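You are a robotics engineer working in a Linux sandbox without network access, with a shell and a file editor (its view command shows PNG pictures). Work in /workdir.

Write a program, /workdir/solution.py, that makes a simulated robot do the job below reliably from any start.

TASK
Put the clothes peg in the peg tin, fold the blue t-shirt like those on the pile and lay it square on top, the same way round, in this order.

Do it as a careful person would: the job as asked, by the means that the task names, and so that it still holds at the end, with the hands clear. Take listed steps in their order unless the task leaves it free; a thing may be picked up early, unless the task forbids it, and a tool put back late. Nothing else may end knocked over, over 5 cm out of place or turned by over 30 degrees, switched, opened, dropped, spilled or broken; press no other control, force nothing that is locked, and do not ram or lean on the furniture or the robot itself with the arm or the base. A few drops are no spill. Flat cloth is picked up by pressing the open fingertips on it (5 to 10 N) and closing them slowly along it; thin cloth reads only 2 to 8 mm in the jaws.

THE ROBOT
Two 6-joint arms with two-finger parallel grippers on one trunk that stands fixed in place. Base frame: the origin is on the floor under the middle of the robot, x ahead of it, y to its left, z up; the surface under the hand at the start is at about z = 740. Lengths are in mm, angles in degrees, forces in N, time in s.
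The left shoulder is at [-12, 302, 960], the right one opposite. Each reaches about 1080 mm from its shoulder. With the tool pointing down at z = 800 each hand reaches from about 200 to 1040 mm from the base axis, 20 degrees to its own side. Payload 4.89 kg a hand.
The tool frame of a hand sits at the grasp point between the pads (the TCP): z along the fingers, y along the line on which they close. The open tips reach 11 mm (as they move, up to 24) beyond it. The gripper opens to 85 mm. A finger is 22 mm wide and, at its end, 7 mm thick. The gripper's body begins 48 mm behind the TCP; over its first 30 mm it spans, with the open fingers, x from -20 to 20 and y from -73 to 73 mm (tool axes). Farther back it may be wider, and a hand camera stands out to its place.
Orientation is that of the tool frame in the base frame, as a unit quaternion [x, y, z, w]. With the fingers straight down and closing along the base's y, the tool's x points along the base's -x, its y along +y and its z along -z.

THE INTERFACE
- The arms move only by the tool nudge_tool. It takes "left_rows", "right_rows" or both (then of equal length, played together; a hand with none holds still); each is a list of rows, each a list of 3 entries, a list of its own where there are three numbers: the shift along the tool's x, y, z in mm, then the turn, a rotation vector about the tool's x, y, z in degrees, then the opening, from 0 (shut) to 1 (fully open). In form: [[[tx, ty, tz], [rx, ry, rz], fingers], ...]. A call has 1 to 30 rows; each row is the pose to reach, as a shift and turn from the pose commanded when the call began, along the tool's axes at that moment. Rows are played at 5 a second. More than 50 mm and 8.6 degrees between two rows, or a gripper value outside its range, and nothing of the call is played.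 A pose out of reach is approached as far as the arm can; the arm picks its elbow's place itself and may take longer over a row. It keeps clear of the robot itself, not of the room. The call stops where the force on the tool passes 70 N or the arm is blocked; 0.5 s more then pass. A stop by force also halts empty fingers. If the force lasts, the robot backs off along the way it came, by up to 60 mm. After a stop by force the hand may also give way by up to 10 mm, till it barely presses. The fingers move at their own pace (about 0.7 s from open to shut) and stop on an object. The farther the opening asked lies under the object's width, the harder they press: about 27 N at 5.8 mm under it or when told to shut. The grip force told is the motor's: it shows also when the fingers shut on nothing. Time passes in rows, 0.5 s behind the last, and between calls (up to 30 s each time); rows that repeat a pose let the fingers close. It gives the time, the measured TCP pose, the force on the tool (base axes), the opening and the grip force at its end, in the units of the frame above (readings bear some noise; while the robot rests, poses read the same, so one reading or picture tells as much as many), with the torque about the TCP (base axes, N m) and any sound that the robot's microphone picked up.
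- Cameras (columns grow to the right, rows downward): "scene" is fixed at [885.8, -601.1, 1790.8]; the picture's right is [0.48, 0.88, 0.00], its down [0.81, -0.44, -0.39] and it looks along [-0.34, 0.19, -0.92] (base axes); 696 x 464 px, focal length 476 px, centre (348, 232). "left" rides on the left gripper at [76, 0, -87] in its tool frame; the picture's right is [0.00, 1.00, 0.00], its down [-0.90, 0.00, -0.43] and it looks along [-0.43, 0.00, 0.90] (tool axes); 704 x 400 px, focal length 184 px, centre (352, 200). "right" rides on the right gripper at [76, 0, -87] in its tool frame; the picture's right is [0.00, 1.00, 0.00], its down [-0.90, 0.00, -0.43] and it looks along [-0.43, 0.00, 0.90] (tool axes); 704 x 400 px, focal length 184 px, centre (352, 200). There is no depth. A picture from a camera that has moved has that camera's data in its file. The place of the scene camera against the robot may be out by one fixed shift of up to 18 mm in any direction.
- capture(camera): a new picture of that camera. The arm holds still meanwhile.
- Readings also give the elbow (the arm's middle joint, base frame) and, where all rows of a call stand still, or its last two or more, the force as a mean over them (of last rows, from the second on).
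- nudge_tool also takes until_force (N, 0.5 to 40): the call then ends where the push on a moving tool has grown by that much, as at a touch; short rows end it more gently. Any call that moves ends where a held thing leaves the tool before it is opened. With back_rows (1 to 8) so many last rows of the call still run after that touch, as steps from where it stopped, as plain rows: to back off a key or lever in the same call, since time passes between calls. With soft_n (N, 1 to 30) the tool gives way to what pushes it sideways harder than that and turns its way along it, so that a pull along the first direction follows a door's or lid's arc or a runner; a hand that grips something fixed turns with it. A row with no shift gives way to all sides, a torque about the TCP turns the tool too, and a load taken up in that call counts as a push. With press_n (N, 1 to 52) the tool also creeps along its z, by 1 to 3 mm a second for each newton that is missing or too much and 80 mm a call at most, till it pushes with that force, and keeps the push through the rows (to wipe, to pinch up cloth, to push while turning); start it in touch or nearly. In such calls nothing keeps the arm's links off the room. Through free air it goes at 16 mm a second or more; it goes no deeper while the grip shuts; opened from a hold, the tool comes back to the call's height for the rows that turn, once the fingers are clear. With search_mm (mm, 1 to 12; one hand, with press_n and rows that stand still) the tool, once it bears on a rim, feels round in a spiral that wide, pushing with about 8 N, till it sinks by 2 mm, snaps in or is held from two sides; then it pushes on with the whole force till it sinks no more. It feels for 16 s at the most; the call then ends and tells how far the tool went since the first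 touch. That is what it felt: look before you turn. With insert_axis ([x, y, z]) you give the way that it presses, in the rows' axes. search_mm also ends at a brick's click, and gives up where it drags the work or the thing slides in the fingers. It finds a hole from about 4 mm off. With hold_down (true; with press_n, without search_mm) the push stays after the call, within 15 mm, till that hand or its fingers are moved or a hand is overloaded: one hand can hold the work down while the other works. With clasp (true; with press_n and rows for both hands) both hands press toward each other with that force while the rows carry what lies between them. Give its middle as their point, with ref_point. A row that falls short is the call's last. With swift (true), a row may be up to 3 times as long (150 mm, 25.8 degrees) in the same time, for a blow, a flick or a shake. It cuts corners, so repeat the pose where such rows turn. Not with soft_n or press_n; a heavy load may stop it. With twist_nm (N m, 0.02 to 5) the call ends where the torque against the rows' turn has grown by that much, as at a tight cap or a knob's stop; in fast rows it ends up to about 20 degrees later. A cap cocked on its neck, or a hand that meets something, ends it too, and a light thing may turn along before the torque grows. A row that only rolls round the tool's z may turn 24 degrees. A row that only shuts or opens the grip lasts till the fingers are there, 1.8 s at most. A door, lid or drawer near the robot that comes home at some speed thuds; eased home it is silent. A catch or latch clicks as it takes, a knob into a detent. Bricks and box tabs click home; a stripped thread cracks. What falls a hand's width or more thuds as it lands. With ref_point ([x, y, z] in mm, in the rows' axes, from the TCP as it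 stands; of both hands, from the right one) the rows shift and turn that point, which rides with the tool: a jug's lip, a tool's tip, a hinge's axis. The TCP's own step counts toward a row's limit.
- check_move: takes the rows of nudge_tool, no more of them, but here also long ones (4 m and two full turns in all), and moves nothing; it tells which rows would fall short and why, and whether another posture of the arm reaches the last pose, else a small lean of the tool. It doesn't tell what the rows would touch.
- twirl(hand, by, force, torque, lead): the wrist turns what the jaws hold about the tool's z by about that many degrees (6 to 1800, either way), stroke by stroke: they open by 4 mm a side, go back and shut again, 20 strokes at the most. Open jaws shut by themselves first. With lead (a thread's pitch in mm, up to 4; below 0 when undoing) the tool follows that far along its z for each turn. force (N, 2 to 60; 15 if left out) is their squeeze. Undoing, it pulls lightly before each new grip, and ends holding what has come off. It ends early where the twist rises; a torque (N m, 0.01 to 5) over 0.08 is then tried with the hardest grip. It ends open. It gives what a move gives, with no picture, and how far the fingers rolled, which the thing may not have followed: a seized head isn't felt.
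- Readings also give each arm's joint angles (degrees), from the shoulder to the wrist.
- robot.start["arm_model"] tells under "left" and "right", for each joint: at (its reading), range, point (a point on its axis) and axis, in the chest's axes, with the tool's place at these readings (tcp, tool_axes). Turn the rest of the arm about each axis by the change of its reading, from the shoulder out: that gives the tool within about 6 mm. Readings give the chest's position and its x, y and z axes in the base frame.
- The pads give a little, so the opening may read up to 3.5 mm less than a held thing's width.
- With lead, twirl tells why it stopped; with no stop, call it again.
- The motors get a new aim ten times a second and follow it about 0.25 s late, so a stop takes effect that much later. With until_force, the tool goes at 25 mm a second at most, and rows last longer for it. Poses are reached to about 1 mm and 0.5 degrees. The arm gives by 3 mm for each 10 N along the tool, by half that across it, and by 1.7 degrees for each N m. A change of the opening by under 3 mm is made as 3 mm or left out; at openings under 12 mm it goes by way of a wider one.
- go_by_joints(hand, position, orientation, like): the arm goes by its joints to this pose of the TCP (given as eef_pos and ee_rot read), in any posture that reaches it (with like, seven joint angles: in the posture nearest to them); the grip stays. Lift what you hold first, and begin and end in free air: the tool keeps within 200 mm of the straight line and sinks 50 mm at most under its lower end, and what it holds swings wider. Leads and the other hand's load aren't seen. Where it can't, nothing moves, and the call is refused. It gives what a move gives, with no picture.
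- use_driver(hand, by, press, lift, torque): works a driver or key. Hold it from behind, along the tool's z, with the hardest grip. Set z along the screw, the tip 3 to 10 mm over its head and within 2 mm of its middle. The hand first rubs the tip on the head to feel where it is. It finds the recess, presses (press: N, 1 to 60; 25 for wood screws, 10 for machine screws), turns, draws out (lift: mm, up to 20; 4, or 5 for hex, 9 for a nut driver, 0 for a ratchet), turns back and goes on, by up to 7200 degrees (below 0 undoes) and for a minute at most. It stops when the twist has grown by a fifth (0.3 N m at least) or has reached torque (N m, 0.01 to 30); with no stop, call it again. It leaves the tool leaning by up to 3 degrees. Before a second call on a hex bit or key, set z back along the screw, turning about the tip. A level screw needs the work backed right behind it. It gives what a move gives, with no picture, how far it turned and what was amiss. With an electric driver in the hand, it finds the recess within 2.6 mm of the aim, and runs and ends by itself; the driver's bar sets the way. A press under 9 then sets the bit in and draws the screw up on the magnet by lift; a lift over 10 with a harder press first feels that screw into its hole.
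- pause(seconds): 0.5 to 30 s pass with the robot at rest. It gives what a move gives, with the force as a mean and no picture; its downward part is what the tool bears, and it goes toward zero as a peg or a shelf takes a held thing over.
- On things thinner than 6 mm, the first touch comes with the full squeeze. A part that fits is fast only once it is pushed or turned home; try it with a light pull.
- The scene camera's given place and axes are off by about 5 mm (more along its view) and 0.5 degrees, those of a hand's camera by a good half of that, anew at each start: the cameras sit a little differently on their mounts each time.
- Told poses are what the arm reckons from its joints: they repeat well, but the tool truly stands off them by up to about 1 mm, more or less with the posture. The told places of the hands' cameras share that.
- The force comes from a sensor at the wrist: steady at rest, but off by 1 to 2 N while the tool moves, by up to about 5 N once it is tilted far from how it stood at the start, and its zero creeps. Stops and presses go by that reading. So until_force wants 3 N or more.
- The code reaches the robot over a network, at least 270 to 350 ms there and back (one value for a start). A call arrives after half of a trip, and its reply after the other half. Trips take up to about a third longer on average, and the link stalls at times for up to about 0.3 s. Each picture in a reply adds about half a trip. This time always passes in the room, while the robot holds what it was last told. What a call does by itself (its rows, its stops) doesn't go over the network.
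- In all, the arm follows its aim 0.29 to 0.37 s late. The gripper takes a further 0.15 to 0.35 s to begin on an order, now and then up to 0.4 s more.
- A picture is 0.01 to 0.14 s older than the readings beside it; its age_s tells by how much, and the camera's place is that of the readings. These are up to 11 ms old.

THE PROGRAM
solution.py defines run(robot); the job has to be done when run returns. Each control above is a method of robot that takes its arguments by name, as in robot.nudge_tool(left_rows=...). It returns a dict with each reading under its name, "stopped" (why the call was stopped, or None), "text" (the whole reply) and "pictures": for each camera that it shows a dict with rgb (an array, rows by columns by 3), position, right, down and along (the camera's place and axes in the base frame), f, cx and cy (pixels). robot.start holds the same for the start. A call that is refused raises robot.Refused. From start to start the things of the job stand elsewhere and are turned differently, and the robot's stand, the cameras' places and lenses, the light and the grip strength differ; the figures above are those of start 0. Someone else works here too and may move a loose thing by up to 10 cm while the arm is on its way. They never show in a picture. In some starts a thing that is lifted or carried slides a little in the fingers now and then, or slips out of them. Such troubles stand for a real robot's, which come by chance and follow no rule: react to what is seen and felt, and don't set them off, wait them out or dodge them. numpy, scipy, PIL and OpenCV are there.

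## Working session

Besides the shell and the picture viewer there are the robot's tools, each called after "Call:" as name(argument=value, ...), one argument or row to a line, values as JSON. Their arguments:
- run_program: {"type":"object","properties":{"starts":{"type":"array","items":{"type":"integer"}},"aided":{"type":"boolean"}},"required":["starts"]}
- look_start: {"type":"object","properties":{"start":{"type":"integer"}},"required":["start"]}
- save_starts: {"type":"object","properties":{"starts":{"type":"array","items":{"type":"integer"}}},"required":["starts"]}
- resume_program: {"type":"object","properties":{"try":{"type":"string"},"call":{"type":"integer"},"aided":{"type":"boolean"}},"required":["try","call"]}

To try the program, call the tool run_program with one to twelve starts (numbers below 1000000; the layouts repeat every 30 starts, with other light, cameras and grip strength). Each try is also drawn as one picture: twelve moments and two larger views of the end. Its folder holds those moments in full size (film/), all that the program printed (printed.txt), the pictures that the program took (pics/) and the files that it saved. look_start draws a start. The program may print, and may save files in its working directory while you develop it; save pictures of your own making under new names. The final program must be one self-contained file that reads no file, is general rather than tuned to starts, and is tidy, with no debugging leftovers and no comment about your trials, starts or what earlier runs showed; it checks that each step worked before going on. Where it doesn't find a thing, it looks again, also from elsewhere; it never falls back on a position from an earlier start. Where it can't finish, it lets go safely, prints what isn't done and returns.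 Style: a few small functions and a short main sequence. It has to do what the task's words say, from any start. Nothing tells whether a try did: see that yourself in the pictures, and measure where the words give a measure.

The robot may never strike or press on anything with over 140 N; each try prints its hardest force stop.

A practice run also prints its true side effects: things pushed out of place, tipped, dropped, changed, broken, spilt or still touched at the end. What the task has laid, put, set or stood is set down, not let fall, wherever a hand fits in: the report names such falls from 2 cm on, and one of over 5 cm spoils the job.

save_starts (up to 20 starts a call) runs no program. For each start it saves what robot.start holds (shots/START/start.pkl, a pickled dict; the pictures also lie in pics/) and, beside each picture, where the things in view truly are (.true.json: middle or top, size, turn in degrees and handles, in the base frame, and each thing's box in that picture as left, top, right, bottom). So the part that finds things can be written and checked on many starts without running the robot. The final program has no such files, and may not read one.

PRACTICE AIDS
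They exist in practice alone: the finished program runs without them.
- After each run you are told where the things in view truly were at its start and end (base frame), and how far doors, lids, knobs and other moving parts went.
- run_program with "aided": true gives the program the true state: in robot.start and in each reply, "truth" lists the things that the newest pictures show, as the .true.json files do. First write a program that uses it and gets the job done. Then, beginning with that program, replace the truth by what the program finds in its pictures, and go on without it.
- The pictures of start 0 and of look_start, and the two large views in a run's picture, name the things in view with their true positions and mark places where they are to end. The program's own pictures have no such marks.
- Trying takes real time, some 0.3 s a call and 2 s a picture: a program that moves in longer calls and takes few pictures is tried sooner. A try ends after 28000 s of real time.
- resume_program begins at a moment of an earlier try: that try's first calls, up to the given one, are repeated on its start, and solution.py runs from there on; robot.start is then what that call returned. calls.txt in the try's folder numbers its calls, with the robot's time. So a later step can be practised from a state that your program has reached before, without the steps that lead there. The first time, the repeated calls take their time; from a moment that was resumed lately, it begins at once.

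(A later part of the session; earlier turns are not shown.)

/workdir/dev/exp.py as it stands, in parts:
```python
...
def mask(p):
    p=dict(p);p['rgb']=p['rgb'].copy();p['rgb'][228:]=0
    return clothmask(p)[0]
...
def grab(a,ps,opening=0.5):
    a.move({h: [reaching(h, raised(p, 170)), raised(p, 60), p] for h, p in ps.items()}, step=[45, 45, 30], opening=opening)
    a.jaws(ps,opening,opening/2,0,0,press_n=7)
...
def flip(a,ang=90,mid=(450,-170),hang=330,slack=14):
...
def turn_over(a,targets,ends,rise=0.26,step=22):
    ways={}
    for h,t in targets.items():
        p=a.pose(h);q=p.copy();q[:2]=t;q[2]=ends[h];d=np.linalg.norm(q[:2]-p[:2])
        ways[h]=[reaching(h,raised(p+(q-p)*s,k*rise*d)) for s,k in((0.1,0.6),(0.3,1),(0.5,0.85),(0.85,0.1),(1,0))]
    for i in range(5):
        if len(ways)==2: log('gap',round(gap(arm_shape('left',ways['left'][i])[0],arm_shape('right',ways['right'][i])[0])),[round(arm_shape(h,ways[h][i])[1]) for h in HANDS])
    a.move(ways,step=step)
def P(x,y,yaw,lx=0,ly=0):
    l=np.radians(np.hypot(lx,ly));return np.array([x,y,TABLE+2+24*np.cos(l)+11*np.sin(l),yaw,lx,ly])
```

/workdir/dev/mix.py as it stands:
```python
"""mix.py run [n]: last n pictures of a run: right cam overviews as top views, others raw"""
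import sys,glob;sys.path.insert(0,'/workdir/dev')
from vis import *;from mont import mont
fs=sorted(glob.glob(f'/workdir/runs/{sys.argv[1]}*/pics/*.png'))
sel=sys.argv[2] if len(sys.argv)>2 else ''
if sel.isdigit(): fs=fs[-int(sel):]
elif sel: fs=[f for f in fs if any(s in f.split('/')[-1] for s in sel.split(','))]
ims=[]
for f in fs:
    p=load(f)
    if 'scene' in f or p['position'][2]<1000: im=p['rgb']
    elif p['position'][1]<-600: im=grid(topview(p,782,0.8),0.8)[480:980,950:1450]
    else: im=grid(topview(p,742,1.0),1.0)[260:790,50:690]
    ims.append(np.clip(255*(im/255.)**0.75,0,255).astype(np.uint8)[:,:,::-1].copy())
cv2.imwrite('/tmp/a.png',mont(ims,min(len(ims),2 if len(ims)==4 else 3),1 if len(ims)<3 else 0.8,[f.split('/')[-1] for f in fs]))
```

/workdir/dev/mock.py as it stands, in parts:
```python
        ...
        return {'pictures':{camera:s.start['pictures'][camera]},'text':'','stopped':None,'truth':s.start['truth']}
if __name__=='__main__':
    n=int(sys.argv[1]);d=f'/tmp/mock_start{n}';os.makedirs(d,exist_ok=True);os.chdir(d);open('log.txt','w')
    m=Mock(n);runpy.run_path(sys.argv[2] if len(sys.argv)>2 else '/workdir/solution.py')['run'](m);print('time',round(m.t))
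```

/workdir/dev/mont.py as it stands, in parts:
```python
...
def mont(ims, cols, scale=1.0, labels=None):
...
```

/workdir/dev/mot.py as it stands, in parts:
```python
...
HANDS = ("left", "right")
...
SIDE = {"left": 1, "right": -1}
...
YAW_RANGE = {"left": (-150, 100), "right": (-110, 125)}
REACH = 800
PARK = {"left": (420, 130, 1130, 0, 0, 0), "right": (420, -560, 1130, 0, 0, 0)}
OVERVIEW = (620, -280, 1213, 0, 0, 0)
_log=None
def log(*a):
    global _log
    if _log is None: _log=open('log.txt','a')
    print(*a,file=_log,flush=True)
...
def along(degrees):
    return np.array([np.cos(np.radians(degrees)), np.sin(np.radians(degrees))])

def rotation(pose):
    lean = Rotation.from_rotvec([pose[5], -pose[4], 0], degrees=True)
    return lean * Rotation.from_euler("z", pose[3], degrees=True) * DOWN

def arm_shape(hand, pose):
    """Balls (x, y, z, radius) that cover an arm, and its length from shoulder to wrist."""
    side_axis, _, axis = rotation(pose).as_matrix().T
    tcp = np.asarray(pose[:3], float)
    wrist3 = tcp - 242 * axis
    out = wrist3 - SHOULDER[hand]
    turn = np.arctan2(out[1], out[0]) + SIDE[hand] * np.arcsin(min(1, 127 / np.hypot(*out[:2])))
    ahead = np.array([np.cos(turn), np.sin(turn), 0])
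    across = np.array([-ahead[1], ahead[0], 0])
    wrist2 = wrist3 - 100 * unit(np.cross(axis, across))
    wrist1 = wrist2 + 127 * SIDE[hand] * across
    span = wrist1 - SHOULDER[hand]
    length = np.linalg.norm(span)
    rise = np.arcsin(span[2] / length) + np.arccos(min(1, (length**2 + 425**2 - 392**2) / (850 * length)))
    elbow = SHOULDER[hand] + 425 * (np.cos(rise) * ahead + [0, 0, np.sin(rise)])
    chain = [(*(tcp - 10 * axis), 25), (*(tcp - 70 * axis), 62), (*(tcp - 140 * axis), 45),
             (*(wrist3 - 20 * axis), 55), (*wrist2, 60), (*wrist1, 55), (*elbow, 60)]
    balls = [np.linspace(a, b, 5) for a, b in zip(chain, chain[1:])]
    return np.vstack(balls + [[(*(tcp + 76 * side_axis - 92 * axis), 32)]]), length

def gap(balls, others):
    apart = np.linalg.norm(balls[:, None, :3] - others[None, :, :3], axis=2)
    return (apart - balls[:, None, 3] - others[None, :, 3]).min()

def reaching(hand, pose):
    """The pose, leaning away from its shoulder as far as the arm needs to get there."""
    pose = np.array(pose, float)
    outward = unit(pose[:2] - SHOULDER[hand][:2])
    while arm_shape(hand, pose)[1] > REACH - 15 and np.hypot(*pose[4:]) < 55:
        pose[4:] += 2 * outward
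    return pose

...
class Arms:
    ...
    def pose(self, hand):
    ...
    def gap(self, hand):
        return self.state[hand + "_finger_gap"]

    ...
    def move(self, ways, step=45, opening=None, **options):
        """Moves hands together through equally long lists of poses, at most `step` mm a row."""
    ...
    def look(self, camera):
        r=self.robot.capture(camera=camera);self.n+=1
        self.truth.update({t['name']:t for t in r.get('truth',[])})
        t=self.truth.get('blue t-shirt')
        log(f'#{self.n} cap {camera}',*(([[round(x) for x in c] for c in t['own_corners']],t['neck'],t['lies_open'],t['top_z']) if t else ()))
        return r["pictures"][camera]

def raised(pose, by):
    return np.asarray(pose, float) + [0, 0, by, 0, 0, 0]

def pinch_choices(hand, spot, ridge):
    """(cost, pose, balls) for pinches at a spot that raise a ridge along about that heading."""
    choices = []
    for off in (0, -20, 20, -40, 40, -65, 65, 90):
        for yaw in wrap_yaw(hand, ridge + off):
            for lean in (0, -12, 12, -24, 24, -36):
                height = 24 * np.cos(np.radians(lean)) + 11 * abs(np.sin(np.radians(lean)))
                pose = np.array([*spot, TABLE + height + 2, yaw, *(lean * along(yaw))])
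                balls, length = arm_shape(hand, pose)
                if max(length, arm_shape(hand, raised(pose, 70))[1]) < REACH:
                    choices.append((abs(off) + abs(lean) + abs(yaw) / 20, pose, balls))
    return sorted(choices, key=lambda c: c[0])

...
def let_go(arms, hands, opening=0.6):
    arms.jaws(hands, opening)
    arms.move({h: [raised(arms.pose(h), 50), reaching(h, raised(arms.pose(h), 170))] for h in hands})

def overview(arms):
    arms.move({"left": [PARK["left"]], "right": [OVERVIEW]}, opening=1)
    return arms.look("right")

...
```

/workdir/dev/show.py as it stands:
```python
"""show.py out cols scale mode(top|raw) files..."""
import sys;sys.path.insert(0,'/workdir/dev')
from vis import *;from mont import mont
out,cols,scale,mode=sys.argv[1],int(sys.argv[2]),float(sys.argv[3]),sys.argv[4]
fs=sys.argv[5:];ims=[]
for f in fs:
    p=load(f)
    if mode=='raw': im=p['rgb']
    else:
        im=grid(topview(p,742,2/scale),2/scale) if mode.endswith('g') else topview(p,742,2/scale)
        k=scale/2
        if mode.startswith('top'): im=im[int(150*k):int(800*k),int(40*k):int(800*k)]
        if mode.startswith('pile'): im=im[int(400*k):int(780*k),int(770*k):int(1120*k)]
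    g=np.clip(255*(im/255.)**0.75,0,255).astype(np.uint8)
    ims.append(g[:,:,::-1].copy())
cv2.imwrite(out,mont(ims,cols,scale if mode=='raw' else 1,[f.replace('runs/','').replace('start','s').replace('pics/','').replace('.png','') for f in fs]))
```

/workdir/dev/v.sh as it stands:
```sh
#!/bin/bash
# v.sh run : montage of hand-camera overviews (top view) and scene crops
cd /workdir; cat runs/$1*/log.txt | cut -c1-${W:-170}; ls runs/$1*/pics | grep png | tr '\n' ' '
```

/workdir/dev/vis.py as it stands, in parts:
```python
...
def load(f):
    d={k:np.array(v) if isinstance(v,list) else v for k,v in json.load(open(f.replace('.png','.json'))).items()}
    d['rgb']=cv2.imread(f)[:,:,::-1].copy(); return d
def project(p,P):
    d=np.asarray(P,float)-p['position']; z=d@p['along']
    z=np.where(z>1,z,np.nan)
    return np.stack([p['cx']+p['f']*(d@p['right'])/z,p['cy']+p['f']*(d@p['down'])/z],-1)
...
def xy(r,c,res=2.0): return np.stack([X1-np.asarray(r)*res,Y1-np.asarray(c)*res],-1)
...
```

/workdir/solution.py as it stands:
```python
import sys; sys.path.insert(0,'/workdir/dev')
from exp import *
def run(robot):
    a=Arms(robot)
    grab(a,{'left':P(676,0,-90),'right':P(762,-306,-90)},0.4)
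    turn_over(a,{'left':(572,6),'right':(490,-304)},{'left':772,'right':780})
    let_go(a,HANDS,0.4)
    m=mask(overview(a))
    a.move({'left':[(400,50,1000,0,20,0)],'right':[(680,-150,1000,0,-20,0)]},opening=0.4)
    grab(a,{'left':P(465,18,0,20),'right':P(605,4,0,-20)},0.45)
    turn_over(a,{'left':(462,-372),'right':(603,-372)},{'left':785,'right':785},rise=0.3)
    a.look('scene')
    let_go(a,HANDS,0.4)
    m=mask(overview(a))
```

View /tmp/a.png

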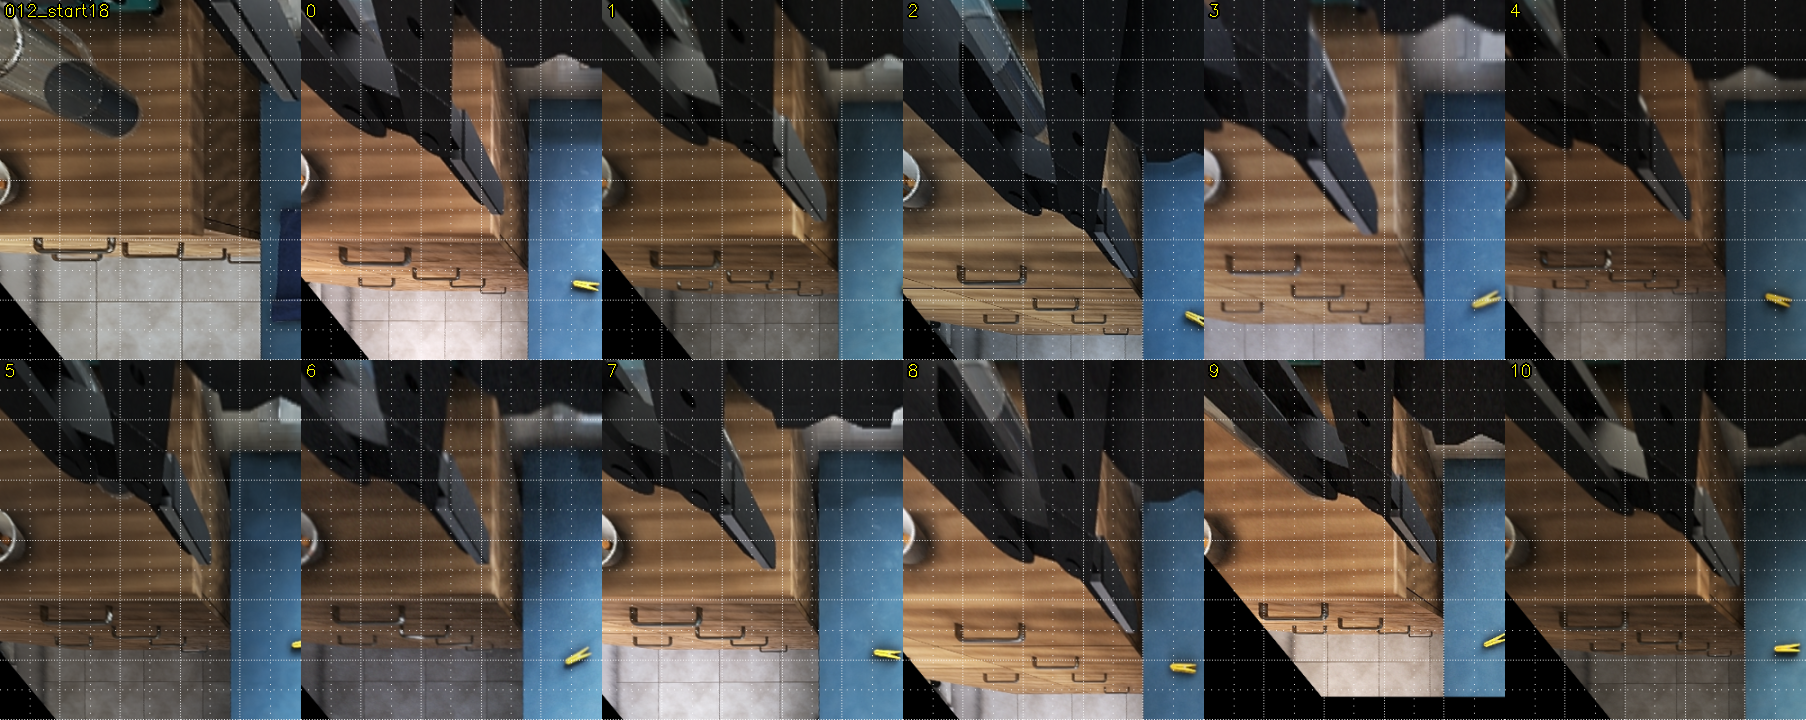

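```bash
cd /workdir; python - <<'E'
s=open('dev/mot.py').read()
s=s.replace('''    side_axis, _, axis = rotation(pose).as_matrix().T''','''    side_axis, closing, axis = rotation(pose).as_matrix().T''')
s=s.replace('''    chain = [(*(tcp - 10 * axis), 25), (*(tcp - 70 * axis), 62), (*(tcp - 140 * axis), 45),''','''    chain = [(*tcp, 22), (*(tcp - 70 * axis), 38), (*(tcp - 140 * axis), 45),''')
s=s.replace('''    return np.vstack(balls + [[(*(tcp + 76 * side_axis - 92 * axis), 32)]]), length''','''    knuckles = [(*(tcp + side * 45 * closing - 62 * axis), 24) for side in (-1, 1)]
    return np.vstack(balls + knuckles + [(*(tcp + 76 * side_axis - 92 * axis), 32)]), length

def room(balls):
    """How far an arm stays from the sideboard and what stands on it."""
    return min((np.linalg.norm(np.maximum((corner - balls[:, :3]) * (1, 1, -1), 0), axis=1) - balls[:, 3]).min()
               for corner in SIDEBOARD)''')
s=s.replace("REACH = 800\n","REACH = 800\nSIDEBOARD = np.array([(590, 58, 902), (750, 110, 1120)])\n")
s=s.replace("[1]) < REACH:","[1]) < REACH and room(balls) > 8:")
open('dev/mot.py','w').write(s)
s=open('solution.py').read()
s=s.replace("P(676,0,-90),'right':P(762,-306,-90)","P(676,0,90,0,8),'right':P(762,-306,-90)")
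s=s.replace("def run(robot):","def run(robot):\n    log(room(arm_shape('left',P(676,0,90,0,8))[0]),room(arm_shape('right',P(605,4,0,-20))[0]))")
s=s.replace("P(605,4,0,-20)","P(600,0,0,-20,8)").replace("(603,-372)","(600,-372)")
open('solution.py','w').write(s)
E
python dev/mock.py 18; cut -c1-140 /tmp/mock_start18/log.txt | grep -v '^#'
```

```text
time 36
29.74211706720459 -2.1121535482304097
gap 99 [650, 580]
gap 94 [634, 532]
gap 89 [616, 478]
gap 94 [584, 374]
gap 105 [571, 333]
gap 60 [442, 621]
gap 59 [518, 601]
gap 59 [581, 573]
gap 60 [693, 528]
gap 60 [747, 523]
```

```bash
cd /workdir; cat > solution.py <<'E'
import sys; sys.path.insert(0,'/workdir/dev')
from exp import *
def run(robot):
    a=Arms(robot)
    flip(a,mid=(450,-215))
    let_go(a,HANDS,0.4)
    m=mask(overview(a))
    Q=xy(*np.nonzero(m));near=np.percentile(Q[:,0],1)-2
    hem=Q[(Q@along(45)).argmax()];tp=Q[Q[:,0].argmax()];f=near+186;log(near,hem,tp)
    h=hem+(-14,-14);t=tp+(-17,2)
    grab(a,{'left':P(*h,90),'right':P(*t,-90)},0.4)
    turn_over(a,{'left':(2*f-h[0],h[1]+6),'right':(2*f-t[0],t[1])},{'left':772,'right':780})
    let_go(a,HANDS,0.4)
    m=mask(overview(a))
    Q=xy(*np.nonzero(m));neck=Q[:,1].min()
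    y1=Q[abs(Q[:,0]-near-25)<10,1].max()-15;y2=Q[abs(Q[:,0]-f+25)<10,1].max()-15;log(neck,y1,y2)
    a.move({'left':[(400,50,1000,0,20,0)],'right':[(680,-150,1000,0,-20,0)]},opening=0.4)
    grab(a,{'left':P(near+25,y1,0,18),'right':P(f-25,y2,0,-18)},0.45)
    turn_over(a,{'left':(near+22,2*(neck+228)-y1),'right':(f-22,2*(neck+228)-y2)},{'left':785,'right':785},rise=0.3)
    a.look('scene')
    let_go(a,HANDS,0.4)
    m=mask(overview(a))
E
grep -n . runs/012_start18/calls.txt | sed -n '42,45p'
```

```text
42:42 136.6 s nudge_tool
43:43 144.7 s nudge_tool
44:44 147.7 s nudge_tool
45:45 149.9 s nudge_tool
```

Call:
resume_program(
  try="012_start18",
  call=43,
  aided=true,
)

```text
start 18: the program ran to its end; ended at 212 s after 24 calls; force stops 0; side effects: none; picture: runs/014_start18/film.png
truly, at the start (base frame, mm): clothes peg middle [522.0, -123.0, 748.0], turned -88.0 degrees; peg tin middle [721.0, -736.0, 765.0], turned -85.0 degrees; blue t-shirt middle [558.0, -393.0, 774.0], its own corners (two of the hem, then the upper outer ends) [[551.0, -437.0, 741.0], [531.0, -386.0, 742.0], [548.0, -278.0, 741.0], [616.0, -433.0, 741.0]], the middle of its top edge [559.0, -364.0, 796.0], 18% lying open; folded t-shirt middle [502.0, -777.0, 771.0], turned -92.0 degrees; folded t-shirt middle [504.0, -778.0, 750.0], turned -93.0 degrees; coffee jug middle [827.0, 200.0, 975.0], turned 0.0 degrees
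truly, at the end (base frame, mm): clothes peg middle [719.0, -740.0, 752.0], turned -88.0 degrees; peg tin middle [721.0, -736.0, 765.0], turned -85.0 degrees; blue t-shirt middle [518.0, -360.0, 753.0], its own corners (two of the hem, then the upper outer ends) [[467.0, -459.0, 765.0], [584.0, -437.0, 763.0], [505.0, -401.0, 760.0], [562.0, -385.0, 745.0]], the middle of its top edge [512.0, -481.0, 742.0], 30% lying open; coffee jug middle [827.0, 200.0, 975.0], turned 0.0 degrees; tablet dish middle [690.0, 395.0, 910.0], turned 180.0 degrees
truly, parts that move: radio tuning knob turns from 0 (shut) to 270 (open) degrees: 0 at the start, 0 to 0 on the way, 0 at the end; radio volume knob turns from 0 (shut) to 270 (open) degrees: 0 at the start, 0 to 0 on the way, 0 at the end
```

```bash
cd /workdir; rm /tmp/a.png; dev/v.sh 014 | grep -v ^gap; python dev/mix.py 014 4
```

```text
#1 [11 t=148]  l [650, -29, 1136, -90, 0, 0] F[0.7, 0.3, -0.5] g4.3/5 r [649, -400, 1138, -90, 0, 0] F[-0.4, -0.4, -0.3] g3.6/20 
#2 [18 t=150] {'until_force': 3} l [650, -8, 1137, -89, 0, 0] F[0.7, -1.1, 0.4] g4.3/5 r [649, -422, 1138, -90, 0, 0] F[-0.3, 1.5, 0.1] g3.6/21 stopped in row 5 (right ha
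#3 cap scene [[658, -11, 1084], [631, -41, 869], [622, -365, 790], [665, -347, 991]] [649.0, -451.0, 1038.0] 0.13 1129.0
w 400.20043457244225
#4 [42 t=156]  l [451, -12, 773, -90, 0, 0] F[1.0, -0.3, 0.7] g4.3/4 r [451, -415, 772, -90, 0, 0] F[0.9, 0.3, 0.9] g3.6/21 
#5 [50 t=158]  l [451, -12, 773, -90, 0, 0] F[1.0, 0.1, 0.5] g34.4/0 r [451, -415, 772, -90, 0, 0] F[0.8, -0.1, 0.3] g33.6/0 
#6 [54 t=160]  l [450, -12, 943, -90, 0, 0] F[0.8, 1.2, -0.8] g34.4/0 r [451, -415, 942, -90, 0, 0] F[-0.4, -0.5, -0.1] g33.6/0 
#7 [60 t=164]  l [421, 129, 1130, 0, 0, 0] F[0.4, 0.1, 0.1] g84.8/0 r [620, -279, 1212, 0, 0, 0] F[-0.4, 0.3, 0.1] g85.3/0 
#8 cap right [[480, -17, 746], [685, -35, 742], [769, -365, 744], [578, -353, 747]] [524.0, -448.0, 742.0] 0.75 761.0
440.0 [692. -34.] [ 772. -350.]
#9 [64 t=169]  l [678, -48, 766, 90, 0, 0] F[0.7, 0.4, 0.9] g34.4/0 r [755, -349, 766, -90, 0, 0] F[-0.3, -0.5, 1.2] g34.4/0 
#10 [95 t=176] {'press_n': 7} l [678, -48, 766, 90, 0, 0] F[-0.4, 0.5, 8.0] g3.2/21 r [756, -349, 766, -90, 0, 0] F[-1.0, 0.2, 6.8] g4.1/3 
#11 [112 t=180]  l [574, -42, 770, 90, 0, 0] F[1.5, -0.1, 3.2] g3.6/21 r [496, -347, 776, -90, 0, 0] F[0.3, -0.5, 0.9] g3.6/3 
#12 [121 t=182]  l [574, -42, 769, 90, 0, 0] F[0.2, -0.3, 0.8] g34.4/0 r [497, -347, 776, -90, 0, 0] F[-0.2, -0.4, 0.5] g33.6/0 
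#13 [126 t=184]  l [574, -42, 938, 90, 0, 0] F[0.4, 1.1, -0.4] g34.4/0 r [496, -347, 946, -90, 0, 0] F[-0.2, 0.0, -0.1] g33.6/0 
#14 [128 t=188]  l [420, 129, 1130, 0, 0, 0] F[0.3, 0.3, 0.8] g85.3/0 r [620, -280, 1212, 0, 0, 0] F[-0.1, -0.3, -0.1] g84.8/0 
#15 cap right [[470, -8, 746], [573, -32, 749], [503, -354, 767], [558, -345, 746]] [503.0, -439.0, 742.0] 0.55 767.0
-452.0 -19.0 -37.0
#16 [130 t=191]  l [400, 50, 1000, 0, 20, 0] F[-0.2, 1.1, -0.1] g34.4/0 r [679, -149, 1000, 0, -20, 0] F[-0.4, -0.6, -0.2] g33.6/0 
#17 [133 t=193]  l [465, -19, 769, 0, 18, 0] F[0.7, 0.6, 1.2] g38.8/0 r [602, -37, 769, 0, -18, 0] F[-0.2, -0.7, 3.1] g38.8/0 
#18 [155 t=198] {'press_n': 7} l [466, -20, 769, 0, 18, 0] F[0.2, 1.6, 6.7] g3.6/21 r [601, -38, 770, 0, -18, 0] F[-0.5, -1.6, 7.3] g3.2/21 
#19 [180 t=204]  l [462, -428, 780, 0, 21, -5] F[1.1, 1.7, 0.2] g3.2/21 r [602, -411, 783, 0, -18, 0] F[-1.5, 0.2, 0.7] g3.2/20 
#20 cap scene [[465, -428, 771], [579, -410, 777], [504, -405, 757], [561, -386, 745]] [513.0, -481.0, 742.0] 0.29 788.0
#21 [193 t=206]  l [462, -428, 779, 0, 21, -5] F[0.1, 0.9, -0.7] g34.4/0 r [602, -410, 783, 0, -18, 0] F[-0.9, 0.0, 0.4] g34.4/0 
#22 [201 t=208]  l [463, -428, 949, 0, 22, -9] F[0.5, 1.8, -0.9] g34.4/0 r [603, -411, 953, 0, -18, 0] F[-0.5, -0.3, -0.6] g34.4/0 
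#23 [203 t=212]  l [420, 130, 1128, 0, 0, 0] F[1.1, 0.0, 0.0] g84.8/0 r [622, -281, 1214, 0, 0, 0] F[-0.4, -0.4, 0.6] g85.3/0 
#24 cap right [[467, -459, 765], [584, -437, 763], [505, -401, 760], [562, -385, 745]] [512.0, -481.0, 742.0] 0.3 787.0
067_scene.png 073_right.png 082_right.png 089_scene.png 093_right.png 
```

View /tmp/a.png

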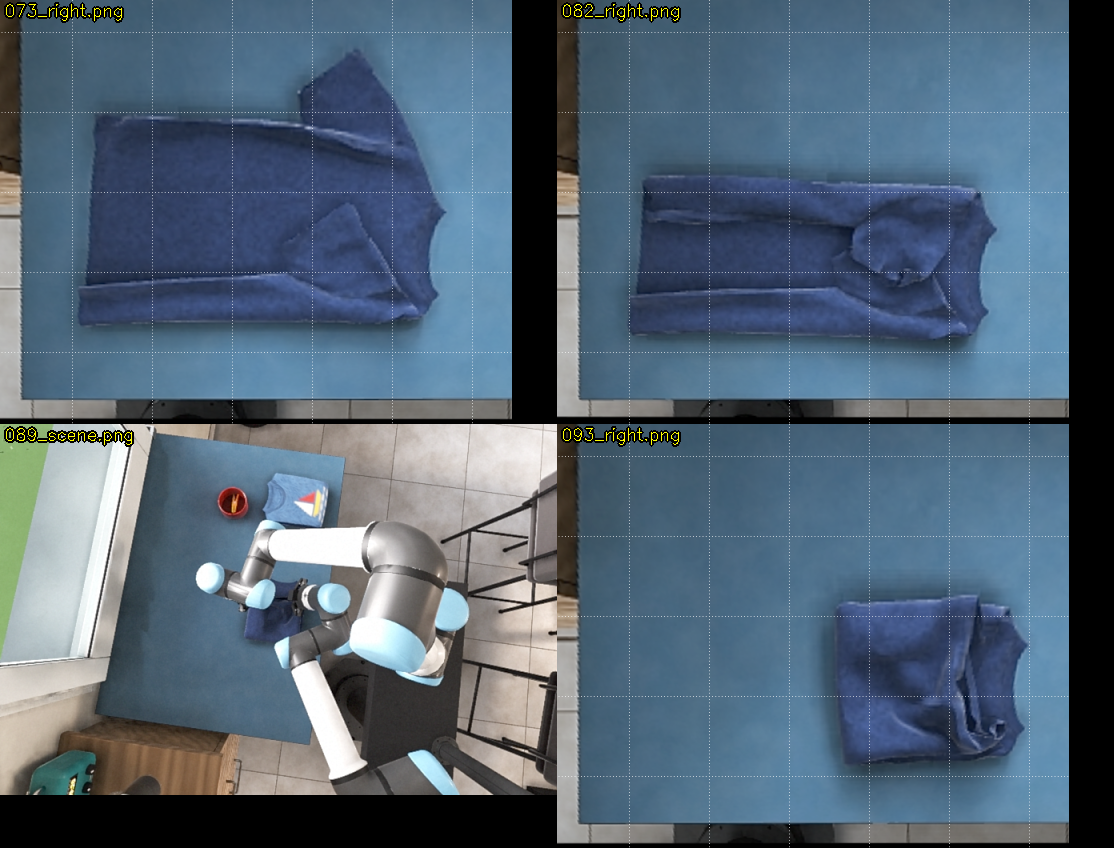

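```bash
cd /workdir; tail -2 runs/014_start18/calls.txt; cat > solution.py <<'E'
import sys; sys.path.insert(0,'/workdir/dev')
from exp import *
def run(robot):
    a=Arms(robot)
    p=P(517,-276,0);p[2]+=6
    grab(a,{'right':p},0.55)
    a.move({'right':[(517,-300,830,0,0,0),(517,-480,1050,0,0,0),(517,-480,1090,0,0,0)],'left':[PARK['left'],(480,-100,1050,0,0,0),(480,-150,1000,-90,0,-45)]},step=30)
    a.look('left');a.look('scene')
    a.move({'right':[(670,-783,1090,-92,0,0),(665,-783,1035,-92,0,0),(440,-775,835,-92,0,0),(400,-773,814,-92,0,0)]},step=[30,20,25,15])
    a.look('scene');a.look('right')
    let_go(a,['right'],0.45)
    a.move({'right':[(590,-777,1080,0,0,0)]},opening=1)
    a.look('right');a.look('scene')
E
python dev/mock.py 18
```

```text
66 211.6 s nudge_tool
67 211.9 s capture
time 30
```

Call:
resume_program(
  try="014_start18",
  call=66,
  aided=true,
)

```text
start 18: the program ran to its end; ended at 245 s after 14 calls; force stops 0; side effects: none; picture: runs/015_start18/film.png
truly, at the start (base frame, mm): clothes peg middle [522.0, -123.0, 748.0], turned -88.0 degrees; peg tin middle [721.0, -736.0, 765.0], turned -85.0 degrees; blue t-shirt middle [558.0, -393.0, 774.0], its own corners (two of the hem, then the upper outer ends) [[551.0, -437.0, 741.0], [531.0, -386.0, 742.0], [548.0, -278.0, 741.0], [616.0, -433.0, 741.0]], the middle of its top edge [559.0, -364.0, 796.0], 18% lying open; folded t-shirt middle [502.0, -777.0, 771.0], turned -92.0 degrees; folded t-shirt middle [504.0, -778.0, 750.0], turned -93.0 degrees; coffee jug middle [827.0, 200.0, 975.0], turned 0.0 degrees
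truly, at the end (base frame, mm): clothes peg middle [719.0, -740.0, 752.0], turned -88.0 degrees; peg tin middle [721.0, -736.0, 765.0], turned -85.0 degrees; blue t-shirt middle [507.0, -790.0, 797.0], its own corners (two of the hem, then the upper outer ends) [[567.0, -753.0, 784.0], [537.0, -826.0, 783.0], [615.0, -845.0, 751.0], [541.0, -846.0, 796.0]], the middle of its top edge [587.0, -857.0, 786.0], 28% lying open; folded t-shirt middle [495.0, -777.0, 771.0], turned -92.0 degrees; folded t-shirt middle [497.0, -778.0, 750.0], turned -93.0 degrees
truly, parts that move: radio tuning knob turns from 0 (shut) to 270 (open) degrees: 0 at the start, 0 to 0 on the way, 0 at the end; radio volume knob turns from 0 (shut) to 270 (open) degrees: 0 at the start, 0 to 0 on the way, 0 at the end
```

```bash
cd /workdir; rm /tmp/a.png; dev/v.sh 015 | grep -v ^gap; python dev/mix.py 015
```

```text
#1 [4 t=215]  r [516, -276, 772, 0, 0, 0] F[-0.2, -0.1, 0.6] g47.2/0 
#2 [28 t=220] {'press_n': 7} r [516, -277, 768, 0, 0, 0] F[0.2, -0.3, 6.9] g4.1/21 
#3 [57 t=226]  r [517, -479, 1088, 0, 0, 0] F[-0.3, 0.0, -0.8] g4.1/21 l [481, -150, 1000, -90, 0, -45] F[-1.0, -0.4, 0.4] g84.8/0 
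#4 cap left [[498, -509, 871], [570, -546, 887], [600, -477, 839], [577, -479, 913]] [579.0, -503.0, 858.0] 0.12 1086.0
#5 cap scene [[498, -507, 871], [572, -541, 886], [598, -469, 838], [576, -474, 913]] [579.0, -497.0, 857.0] 0.12 1086.0
#6 [92 t=234]  r [430, -773, 829, -92, 0, 0] F[0.0, -0.3, 0.5] g4.1/21 
#7 [101 t=235]  r [400, -774, 815, -92, 0, 0] F[1.6, 0.0, 4.2] g4.1/21 
#8 cap scene [[565, -754, 786], [537, -826, 783], [617, -846, 755], [540, -846, 797]] [587.0, -857.0, 787.0] 0.27 829.0
#9 cap right [[565, -754, 786], [537, -826, 783], [617, -845, 755], [540, -846, 797]] [587.0, -857.0, 787.0] 0.27 829.0
#10 [118 t=238]  r [400, -773, 814, -92, 0, 0] F[-0.3, -0.4, 1.0] g37.9/0 
#11 [125 t=240]  r [400, -772, 984, -92, 0, 0] F[-0.3, -0.6, 0.3] g37.9/0 
#12 [128 t=244]  r [590, -777, 1080, 0, 0, 0] F[-0.2, 0.0, 0.4] g85.3/0 
#13 cap right [[567, -753, 784], [537, -826, 783], [615, -845, 751], [541, -846, 796]] [587.0, -857.0, 786.0] 0.28 827.0
#14 cap scene [[567, -753, 784], [537, -826, 783], [615, -845, 751], [541, -846, 796]] [587.0, -857.0, 786.0] 0.28 827.0
098_left.png 099_scene.png 102_scene.png 103_right.png 107_right.png 108_scene.png 
```

View /tmp/a.png

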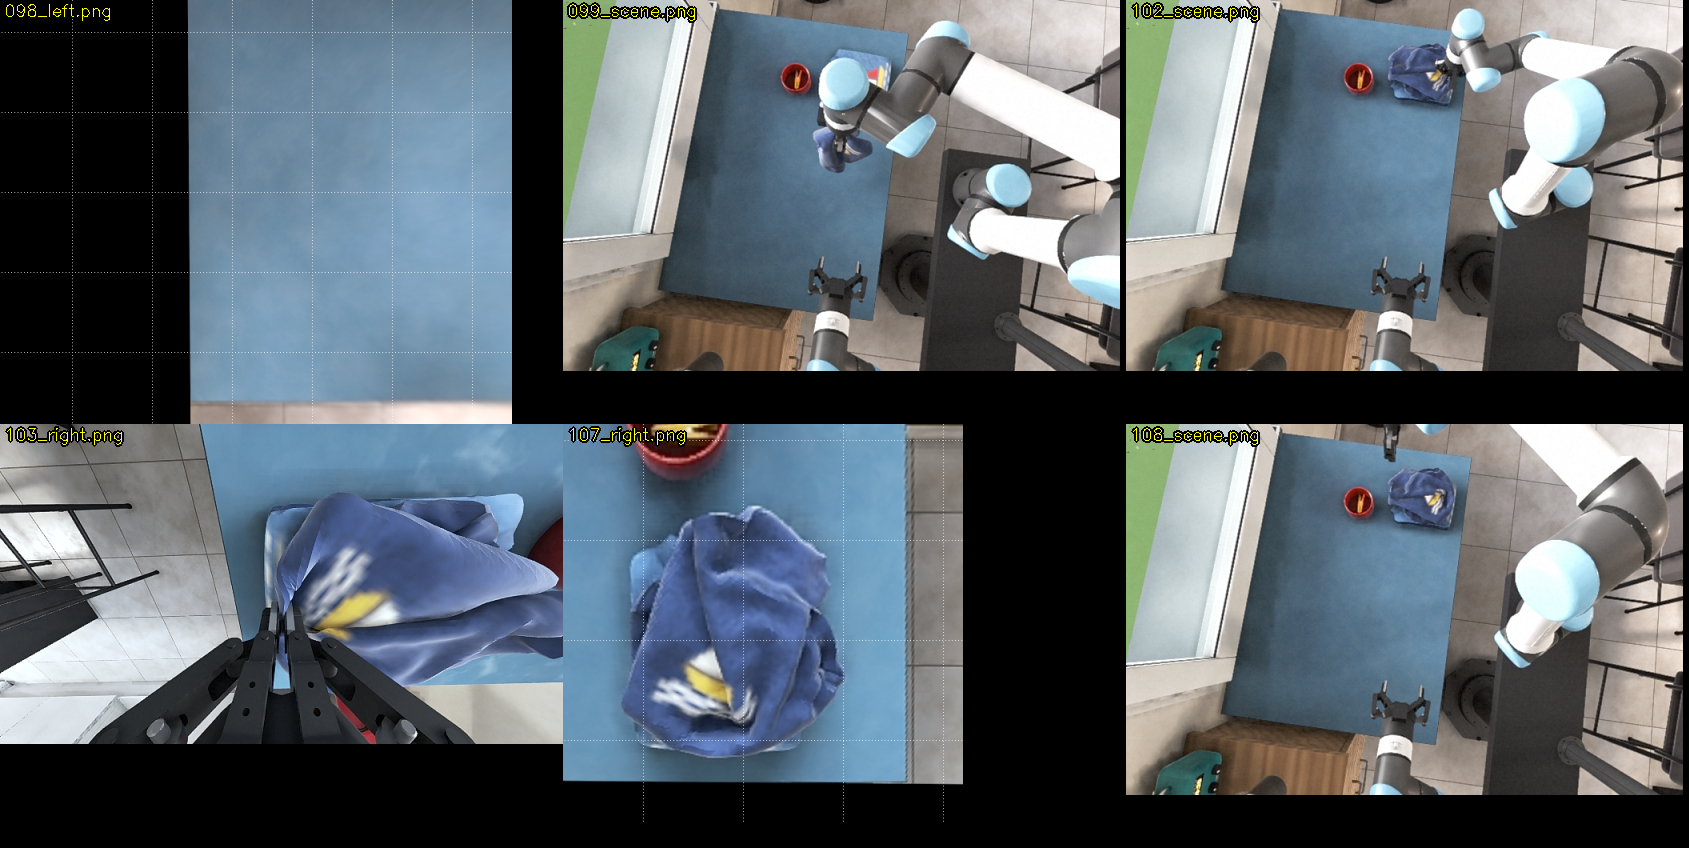

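```bash
cd /workdir; python - <<'E'
import sys;sys.path.insert(0,'dev')
from exp import *
for y in (-340,-380,-420,-460,-500):
    print(y,[(x,z,reaching('left',(x,y,z,-90,0,-12))[4:].round().tolist(),round(arm_shape('left',reaching('left',(x,y,z,-90,0,-12)))[1])) for x,z in((640,1080),(640,1040),(520,920),(390,812))])
E
python dev/show.py /tmp/a.png 1 1 raw runs/014_start18/pics/093_right.png; python - <<'E'
import cv2
a=cv2.imread('/workdir/runs/014_start18/pics/093_right.png')[:200,60:420];b=cv2.imread('/workdir/start0/pics/000_right.png')
import numpy as np
cv2.imwrite('/tmp/a.png',np.hstack([cv2.resize(a,None,fx=2,fy=2,interpolation=cv2.INTER_CUBIC),b]))
E
```

```text
-340 [(640, 1080, [13.0, -29.0], 784), (640, 1040, [12.0, -28.0], 778), (520, 920, [0.0, -12.0], 759), (390, 812, [0.0, -12.0], 678)]
-380 [(640, 1080, [18.0, -36.0], 785), (640, 1040, [16.0, -35.0], 780), (520, 920, [1.0, -14.0], 784), (390, 812, [0.0, -12.0], 714)]
-420 [(640, 1080, [24.0, -47.0], 782), (640, 1040, [22.0, -43.0], 782), (520, 920, [5.0, -21.0], 785), (390, 812, [0.0, -12.0], 751)]
-460 [(640, 1080, [25.0, -50.0], 806), (640, 1040, [25.0, -50.0], 799), (520, 920, [9.0, -30.0], 783), (390, 812, [1.0, -14.0], 781)]
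-500 [(640, 1080, [25.0, -51.0], 839), (640, 1040, [25.0, -51.0], 832), (520, 920, [14.0, -41.0], 784), (390, 812, [4.0, -23.0], 781)]
```

View /tmp/a.png

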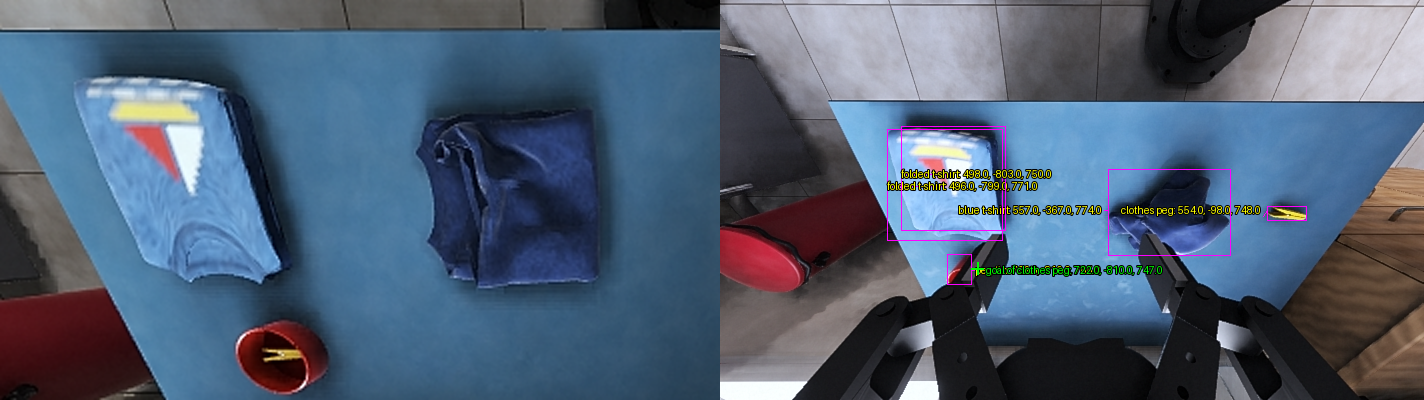

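```bash
cd /workdir; cat >> dev/exp.py <<'E'
def push(a,start,end,yaw):
    s=np.sign(end[1]-start[1]);y=90*s+yaw
    lean=15*along(90*s+yaw)
    f=lambda q,z:(*q,z,y,*lean)
    a.move({'right':[f(start,950),f(start,800),f(start,761),f(end,761)]},step=[45,40,15,14],opening=1)
    back=np.array(end)-(0,25*s)
    a.move({'right':[f(back,763),f(back,950)]},step=[15,40])
E
cat > solution.py <<'E'
import sys; sys.path.insert(0,'/workdir/dev')
from exp import *
def run(robot):
    a=Arms(robot)
    a.move({'left':[(400,-100,1000,0,18,0)],'right':[(680,-280,1000,0,-18,0)]},opening=0.45)
    grab(a,{'left':raised(P(440,-283,0,18),5),'right':raised(P(593,-275,0,-18),5)},0.45)
    a.move({h:[raised(a.pose(h),10),np.array([x,-45,778,0,l,0]),np.array([x,-45,774,0,l,0])] for h,x,l in(('left',420,18),('right',574,-18))},step=20)
    let_go(a,HANDS,0.4)
    a.move({'left':[PARK['left']]})
    push(a,(498,-905),(492,-548),-2)
    m=mask(overview(a));log([t for t in a.truth.values() if 'folded' in t['name']])
    a.move({'left':[(400,0,1000,0,18,0)],'right':[(680,-200,1000,0,-18,0)]},opening=0.45)
    grab(a,{'left':raised(P(420,-47,0,18),5),'right':raised(P(574,-47,0,-18),5)},0.45)
    def both(x,y,z,ang,w=158):
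        return {h:reaching(h,(*(np.array([x,y])+SIDE[h]*w/2*along(ang)),z,ang-180,*(-SIDE[h]*18*along(ang)))) for h in HANDS}
    def go(ws,**k):
        for q in ws: log('gap',round(gap(*[arm_shape(h,q[h])[0] for h in HANDS])),[round(room(arm_shape(h,q[h])[0])) for h in HANDS])
        return a.move({h:[q[h] for q in ws] for h in HANDS},**k)
    go([both(497,-70,830,180),both(497,-220,1030,180),both(497,-230,1085,180),both(560,-300,1085,135),both(640,-445,1085,88)],step=28)
    a.look('scene')
    go([both(640,-445,1040,88),both(430,-438,845,88),both(390,-436,818,88)],step=[20,22,15])
    a.look('scene')
    let_go(a,HANDS,0.4)
    m=mask(overview(a))
E
python dev/mock.py 18;cut -c1-140 /tmp/mock_start18/log.txt | grep '^gap'
```

```text
time 59
gap 72 [184, 59]
gap 61 [329, 275]
gap 50 [360, 310]
gap 72 [293, 431]
gap 96 [191, 573]
gap 93 [184, 561]
gap 72 [210, 526]
gap 72 [212, 535]
```

Call:
resume_program(
  try="014_start18",
  call=66,
  aided=true,
)

```text
start 18: the program ran to its end; ended at 279 s after 23 calls; force stops 0; side effects: tee pile was pushed out of place; picture: runs/016_start18/film.png
truly, at the start (base frame, mm): clothes peg middle [522.0, -123.0, 748.0], turned -88.0 degrees; peg tin middle [721.0, -736.0, 765.0], turned -85.0 degrees; blue t-shirt middle [558.0, -393.0, 774.0], its own corners (two of the hem, then the upper outer ends) [[551.0, -437.0, 741.0], [531.0, -386.0, 742.0], [548.0, -278.0, 741.0], [616.0, -433.0, 741.0]], the middle of its top edge [559.0, -364.0, 796.0], 18% lying open; folded t-shirt middle [502.0, -777.0, 771.0], turned -92.0 degrees; folded t-shirt middle [504.0, -778.0, 750.0], turned -93.0 degrees; coffee jug middle [827.0, 200.0, 975.0], turned 0.0 degrees
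truly, at the end (base frame, mm): clothes peg middle [719.0, -740.0, 752.0], turned -88.0 degrees; peg tin middle [721.0, -736.0, 765.0], turned -85.0 degrees; blue t-shirt middle [464.0, -436.0, 794.0], its own corners (two of the hem, then the upper outer ends) [[526.0, -355.0, 781.0], [490.0, -543.0, 793.0], [526.0, -429.0, 783.0], [497.0, -472.0, 795.0]], the middle of its top edge [601.0, -427.0, 784.0], 32% lying open; coffee jug middle [827.0, 200.0, 975.0], turned 0.0 degrees; tablet dish middle [690.0, 395.0, 910.0], turned 180.0 degrees
truly, parts that move: radio tuning knob turns from 0 (shut) to 270 (open) degrees: 0 at the start, 0 to 0 on the way, 0 at the end; radio volume knob turns from 0 (shut) to 270 (open) degrees: 0 at the start, 0 to 0 on the way, 0 at the end
```

```bash
cd /workdir; rm /tmp/a.png; dev/v.sh 016 | grep -v ^gap; python dev/mix.py 016
```

```text
#1 [2 t=214]  l [400, -99, 1000, 0, 18, 0] F[0.8, 0.6, -0.6] g38.8/0 r [679, -281, 999, 0, -18, 0] F[0.0, -0.6, 0.0] g37.9/0 
#2 [7 t=217]  l [439, -284, 774, 0, 18, 0] F[0.8, 1.2, 1.5] g38.8/0 r [593, -274, 775, 0, -18, 0] F[0.0, -0.5, 1.7] g37.9/1 
#3 [40 t=220] {'press_n': 7} l [441, -284, 773, 0, 18, 0] F[0.7, -0.2, 6.9] g7.6/20 r [593, -275, 773, 0, -18, 0] F[0.3, -0.5, 7.3] g8.4/20 
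#4 [69 t=224]  l [420, -45, 774, 0, 18, 0] F[1.6, -1.1, 6.8] g7.6/19 r [574, -44, 774, 0, -18, 0] F[-1.2, -1.8, 5.5] g8.0/19 
#5 [86 t=227]  l [419, -44, 775, 0, 18, 0] F[0.7, 1.4, 1.2] g34.4/0 r [574, -44, 775, 0, -18, 0] F[-0.6, -0.4, 0.7] g34.0/0 
#6 [93 t=229]  l [421, -45, 940, 0, 18, 0] F[0.8, 1.1, -0.8] g34.4/0 r [574, -45, 942, 0, -18, 0] F[-0.5, -0.3, -0.7] g34.0/0 
#7 [94 t=231]  l [419, 129, 1130, 0, 0, 0] F[0.7, -0.1, -0.1] g34.4/0 
#8 [99 t=238]  r [496, -863, 758, 88, 0, 15] F[-0.3, -0.6, 1.0] g85.3/0 
#9 [107 t=244]  r [492, -548, 760, 88, 1, 15] F[-0.3, -0.9, 0.8] g85.3/0 
#10 [108 t=246]  r [492, -573, 950, 88, 1, 15] F[0.1, -0.1, 0.5] g85.3/0 
#11 [110 t=249]  l [421, 130, 1131, 0, 0, 0] F[0.7, 0.3, -0.5] g85.3/0 r [621, -281, 1213, 0, 0, 0] F[-0.1, -0.7, 0.7] g85.3/0 
#12 cap right [[435, -222, 762], [560, -202, 762], [480, -166, 759], [538, -156, 745]] [484.0, -251.0, 742.0] 0.31 785.0
[]
#13 [113 t=252]  l [399, 1, 1000, 0, 18, 0] F[1.1, 1.4, -0.4] g37.9/0 r [680, -200, 1001, 0, -18, 0] F[0.1, -1.0, -0.2] g37.9/0 
#14 [117 t=255]  l [420, -48, 774, 0, 18, 0] F[1.0, 0.6, 0.7] g37.9/0 r [574, -46, 774, 0, -18, 0] F[-0.2, -0.7, 1.4] g37.9/1 
#15 [139 t=259] {'press_n': 7} l [422, -48, 774, 0, 18, 0] F[0.6, 1.2, 6.5] g7.6/19 r [573, -47, 772, 0, -18, 0] F[0.5, -1.4, 7.3] g8.4/21 
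#16 [180 t=265]  l [642, -368, 1080, -92, 13, -37] F[-1.0, -0.7, -0.3] g6.9/18 r [638, -525, 1080, -92, 0, 18] F[-0.4, 2.1, 1.1] g7.1/19 
#17 cap scene [[616, -379, 890], [613, -515, 909], [645, -428, 908], [654, -482, 942]] [672.0, -424.0, 838.0] 0.09 1084.0
#18 [220 t=271]  l [394, -357, 820, -92, -1, -18] F[2.2, -1.0, 3.3] g6.9/18 r [387, -514, 819, -92, 1, 18] F[1.3, 1.4, 3.9] g7.6/20 
#19 cap scene [[524, -356, 782], [487, -543, 796], [525, -429, 784], [495, -473, 798]] [599.0, -427.0, 785.0] 0.3 820.0
#20 [238 t=273]  l [394, -356, 818, -92, -1, -18] F[0.0, -0.5, 0.6] g33.6/0 r [387, -514, 818, -92, 1, 18] F[-0.4, 0.7, 1.2] g34.4/0 
#21 [250 t=275]  l [394, -357, 988, -92, -1, -18] F[-0.5, 0.0, -0.3] g33.6/0 r [387, -514, 988, -92, 1, 18] F[-0.7, 0.0, 0.3] g34.4/0 
#22 [253 t=279]  l [420, 130, 1132, 0, 0, 0] F[0.9, 0.8, -0.5] g85.3/0 r [620, -279, 1212, 0, 0, 0] F[-0.4, -0.1, 0.2] g84.8/0 
#23 cap right [[526, -355, 781], [490, -543, 793], [526, -429, 783], [497, -472, 795]] [601.0, -427.0, 784.0] 0.32 821.0
108_right.png 115_scene.png 117_scene.png 121_right.png 
```

View /tmp/a.png

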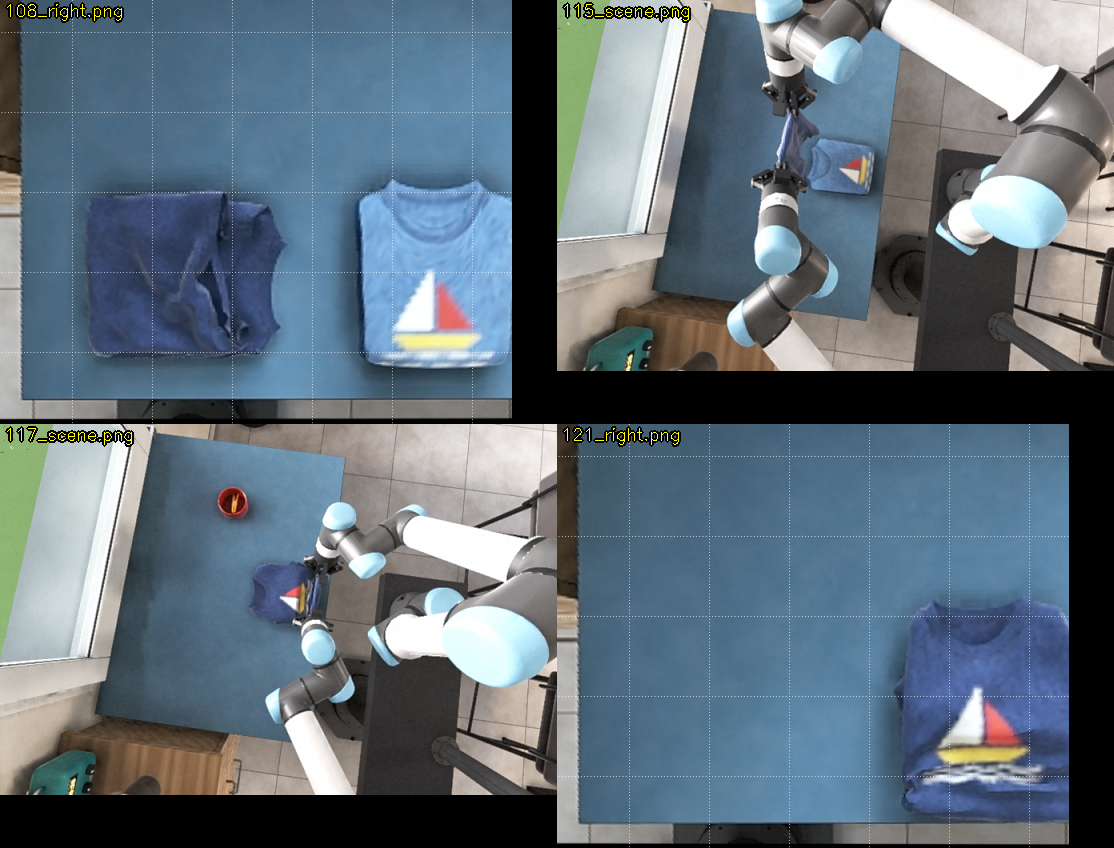

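```bash
cd /workdir; cat > dev/pv.py <<'E'
"""pv.py file:z:cx:cy ... : enlarged top views about a point"""
import sys;sys.path.insert(0,'/workdir/dev')
from vis import *;from mont import mont
def pv(f,z,cx,cy,half=160,res=0.6):
    p=load(f);xs=np.arange(cx+half,cx-half,-res);ys=np.arange(cy+half,cy-half,-res)
    G=np.stack(np.broadcast_arrays(xs[:,None],ys[None,:],z),-1)
    uv=np.nan_to_num(project(p,G),nan=-9).astype(np.float32)-0.5
    im=cv2.remap(np.ascontiguousarray(p['rgb']),uv[...,0],uv[...,1],cv2.INTER_CUBIC)
    im=np.clip(255*(im/255.)**0.75,0,255).astype(np.uint8)
    for x in range(300,1000,50):
        r=int((cx+half-x)/res)
        if 0<=r<len(xs): im[r,::6]=255;cv2.putText(im,str(x),(0,r),0,0.4,(255,255,0))
    for y in range(-1000,100,50):
        c=int((cy+half-y)/res)
        if 0<=c<len(ys): im[::6,c]=255;cv2.putText(im,str(y),(c,len(xs)-4),0,0.4,(255,255,0))
    return im[:,:,::-1].copy()
if __name__=='__main__':
    A=[a.split(':') for a in sys.argv[1:]]
    cv2.imwrite('/tmp/a.png',mont([pv(a[0],*map(float,a[1:])) for a in A],min(3,len(A))))
E
python dev/pv.py runs/016_start18/pics/108_right.png:782:490:-440 runs/016_start18/pics/121_right.png:806:490:-440
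```

```text
(no output)
```

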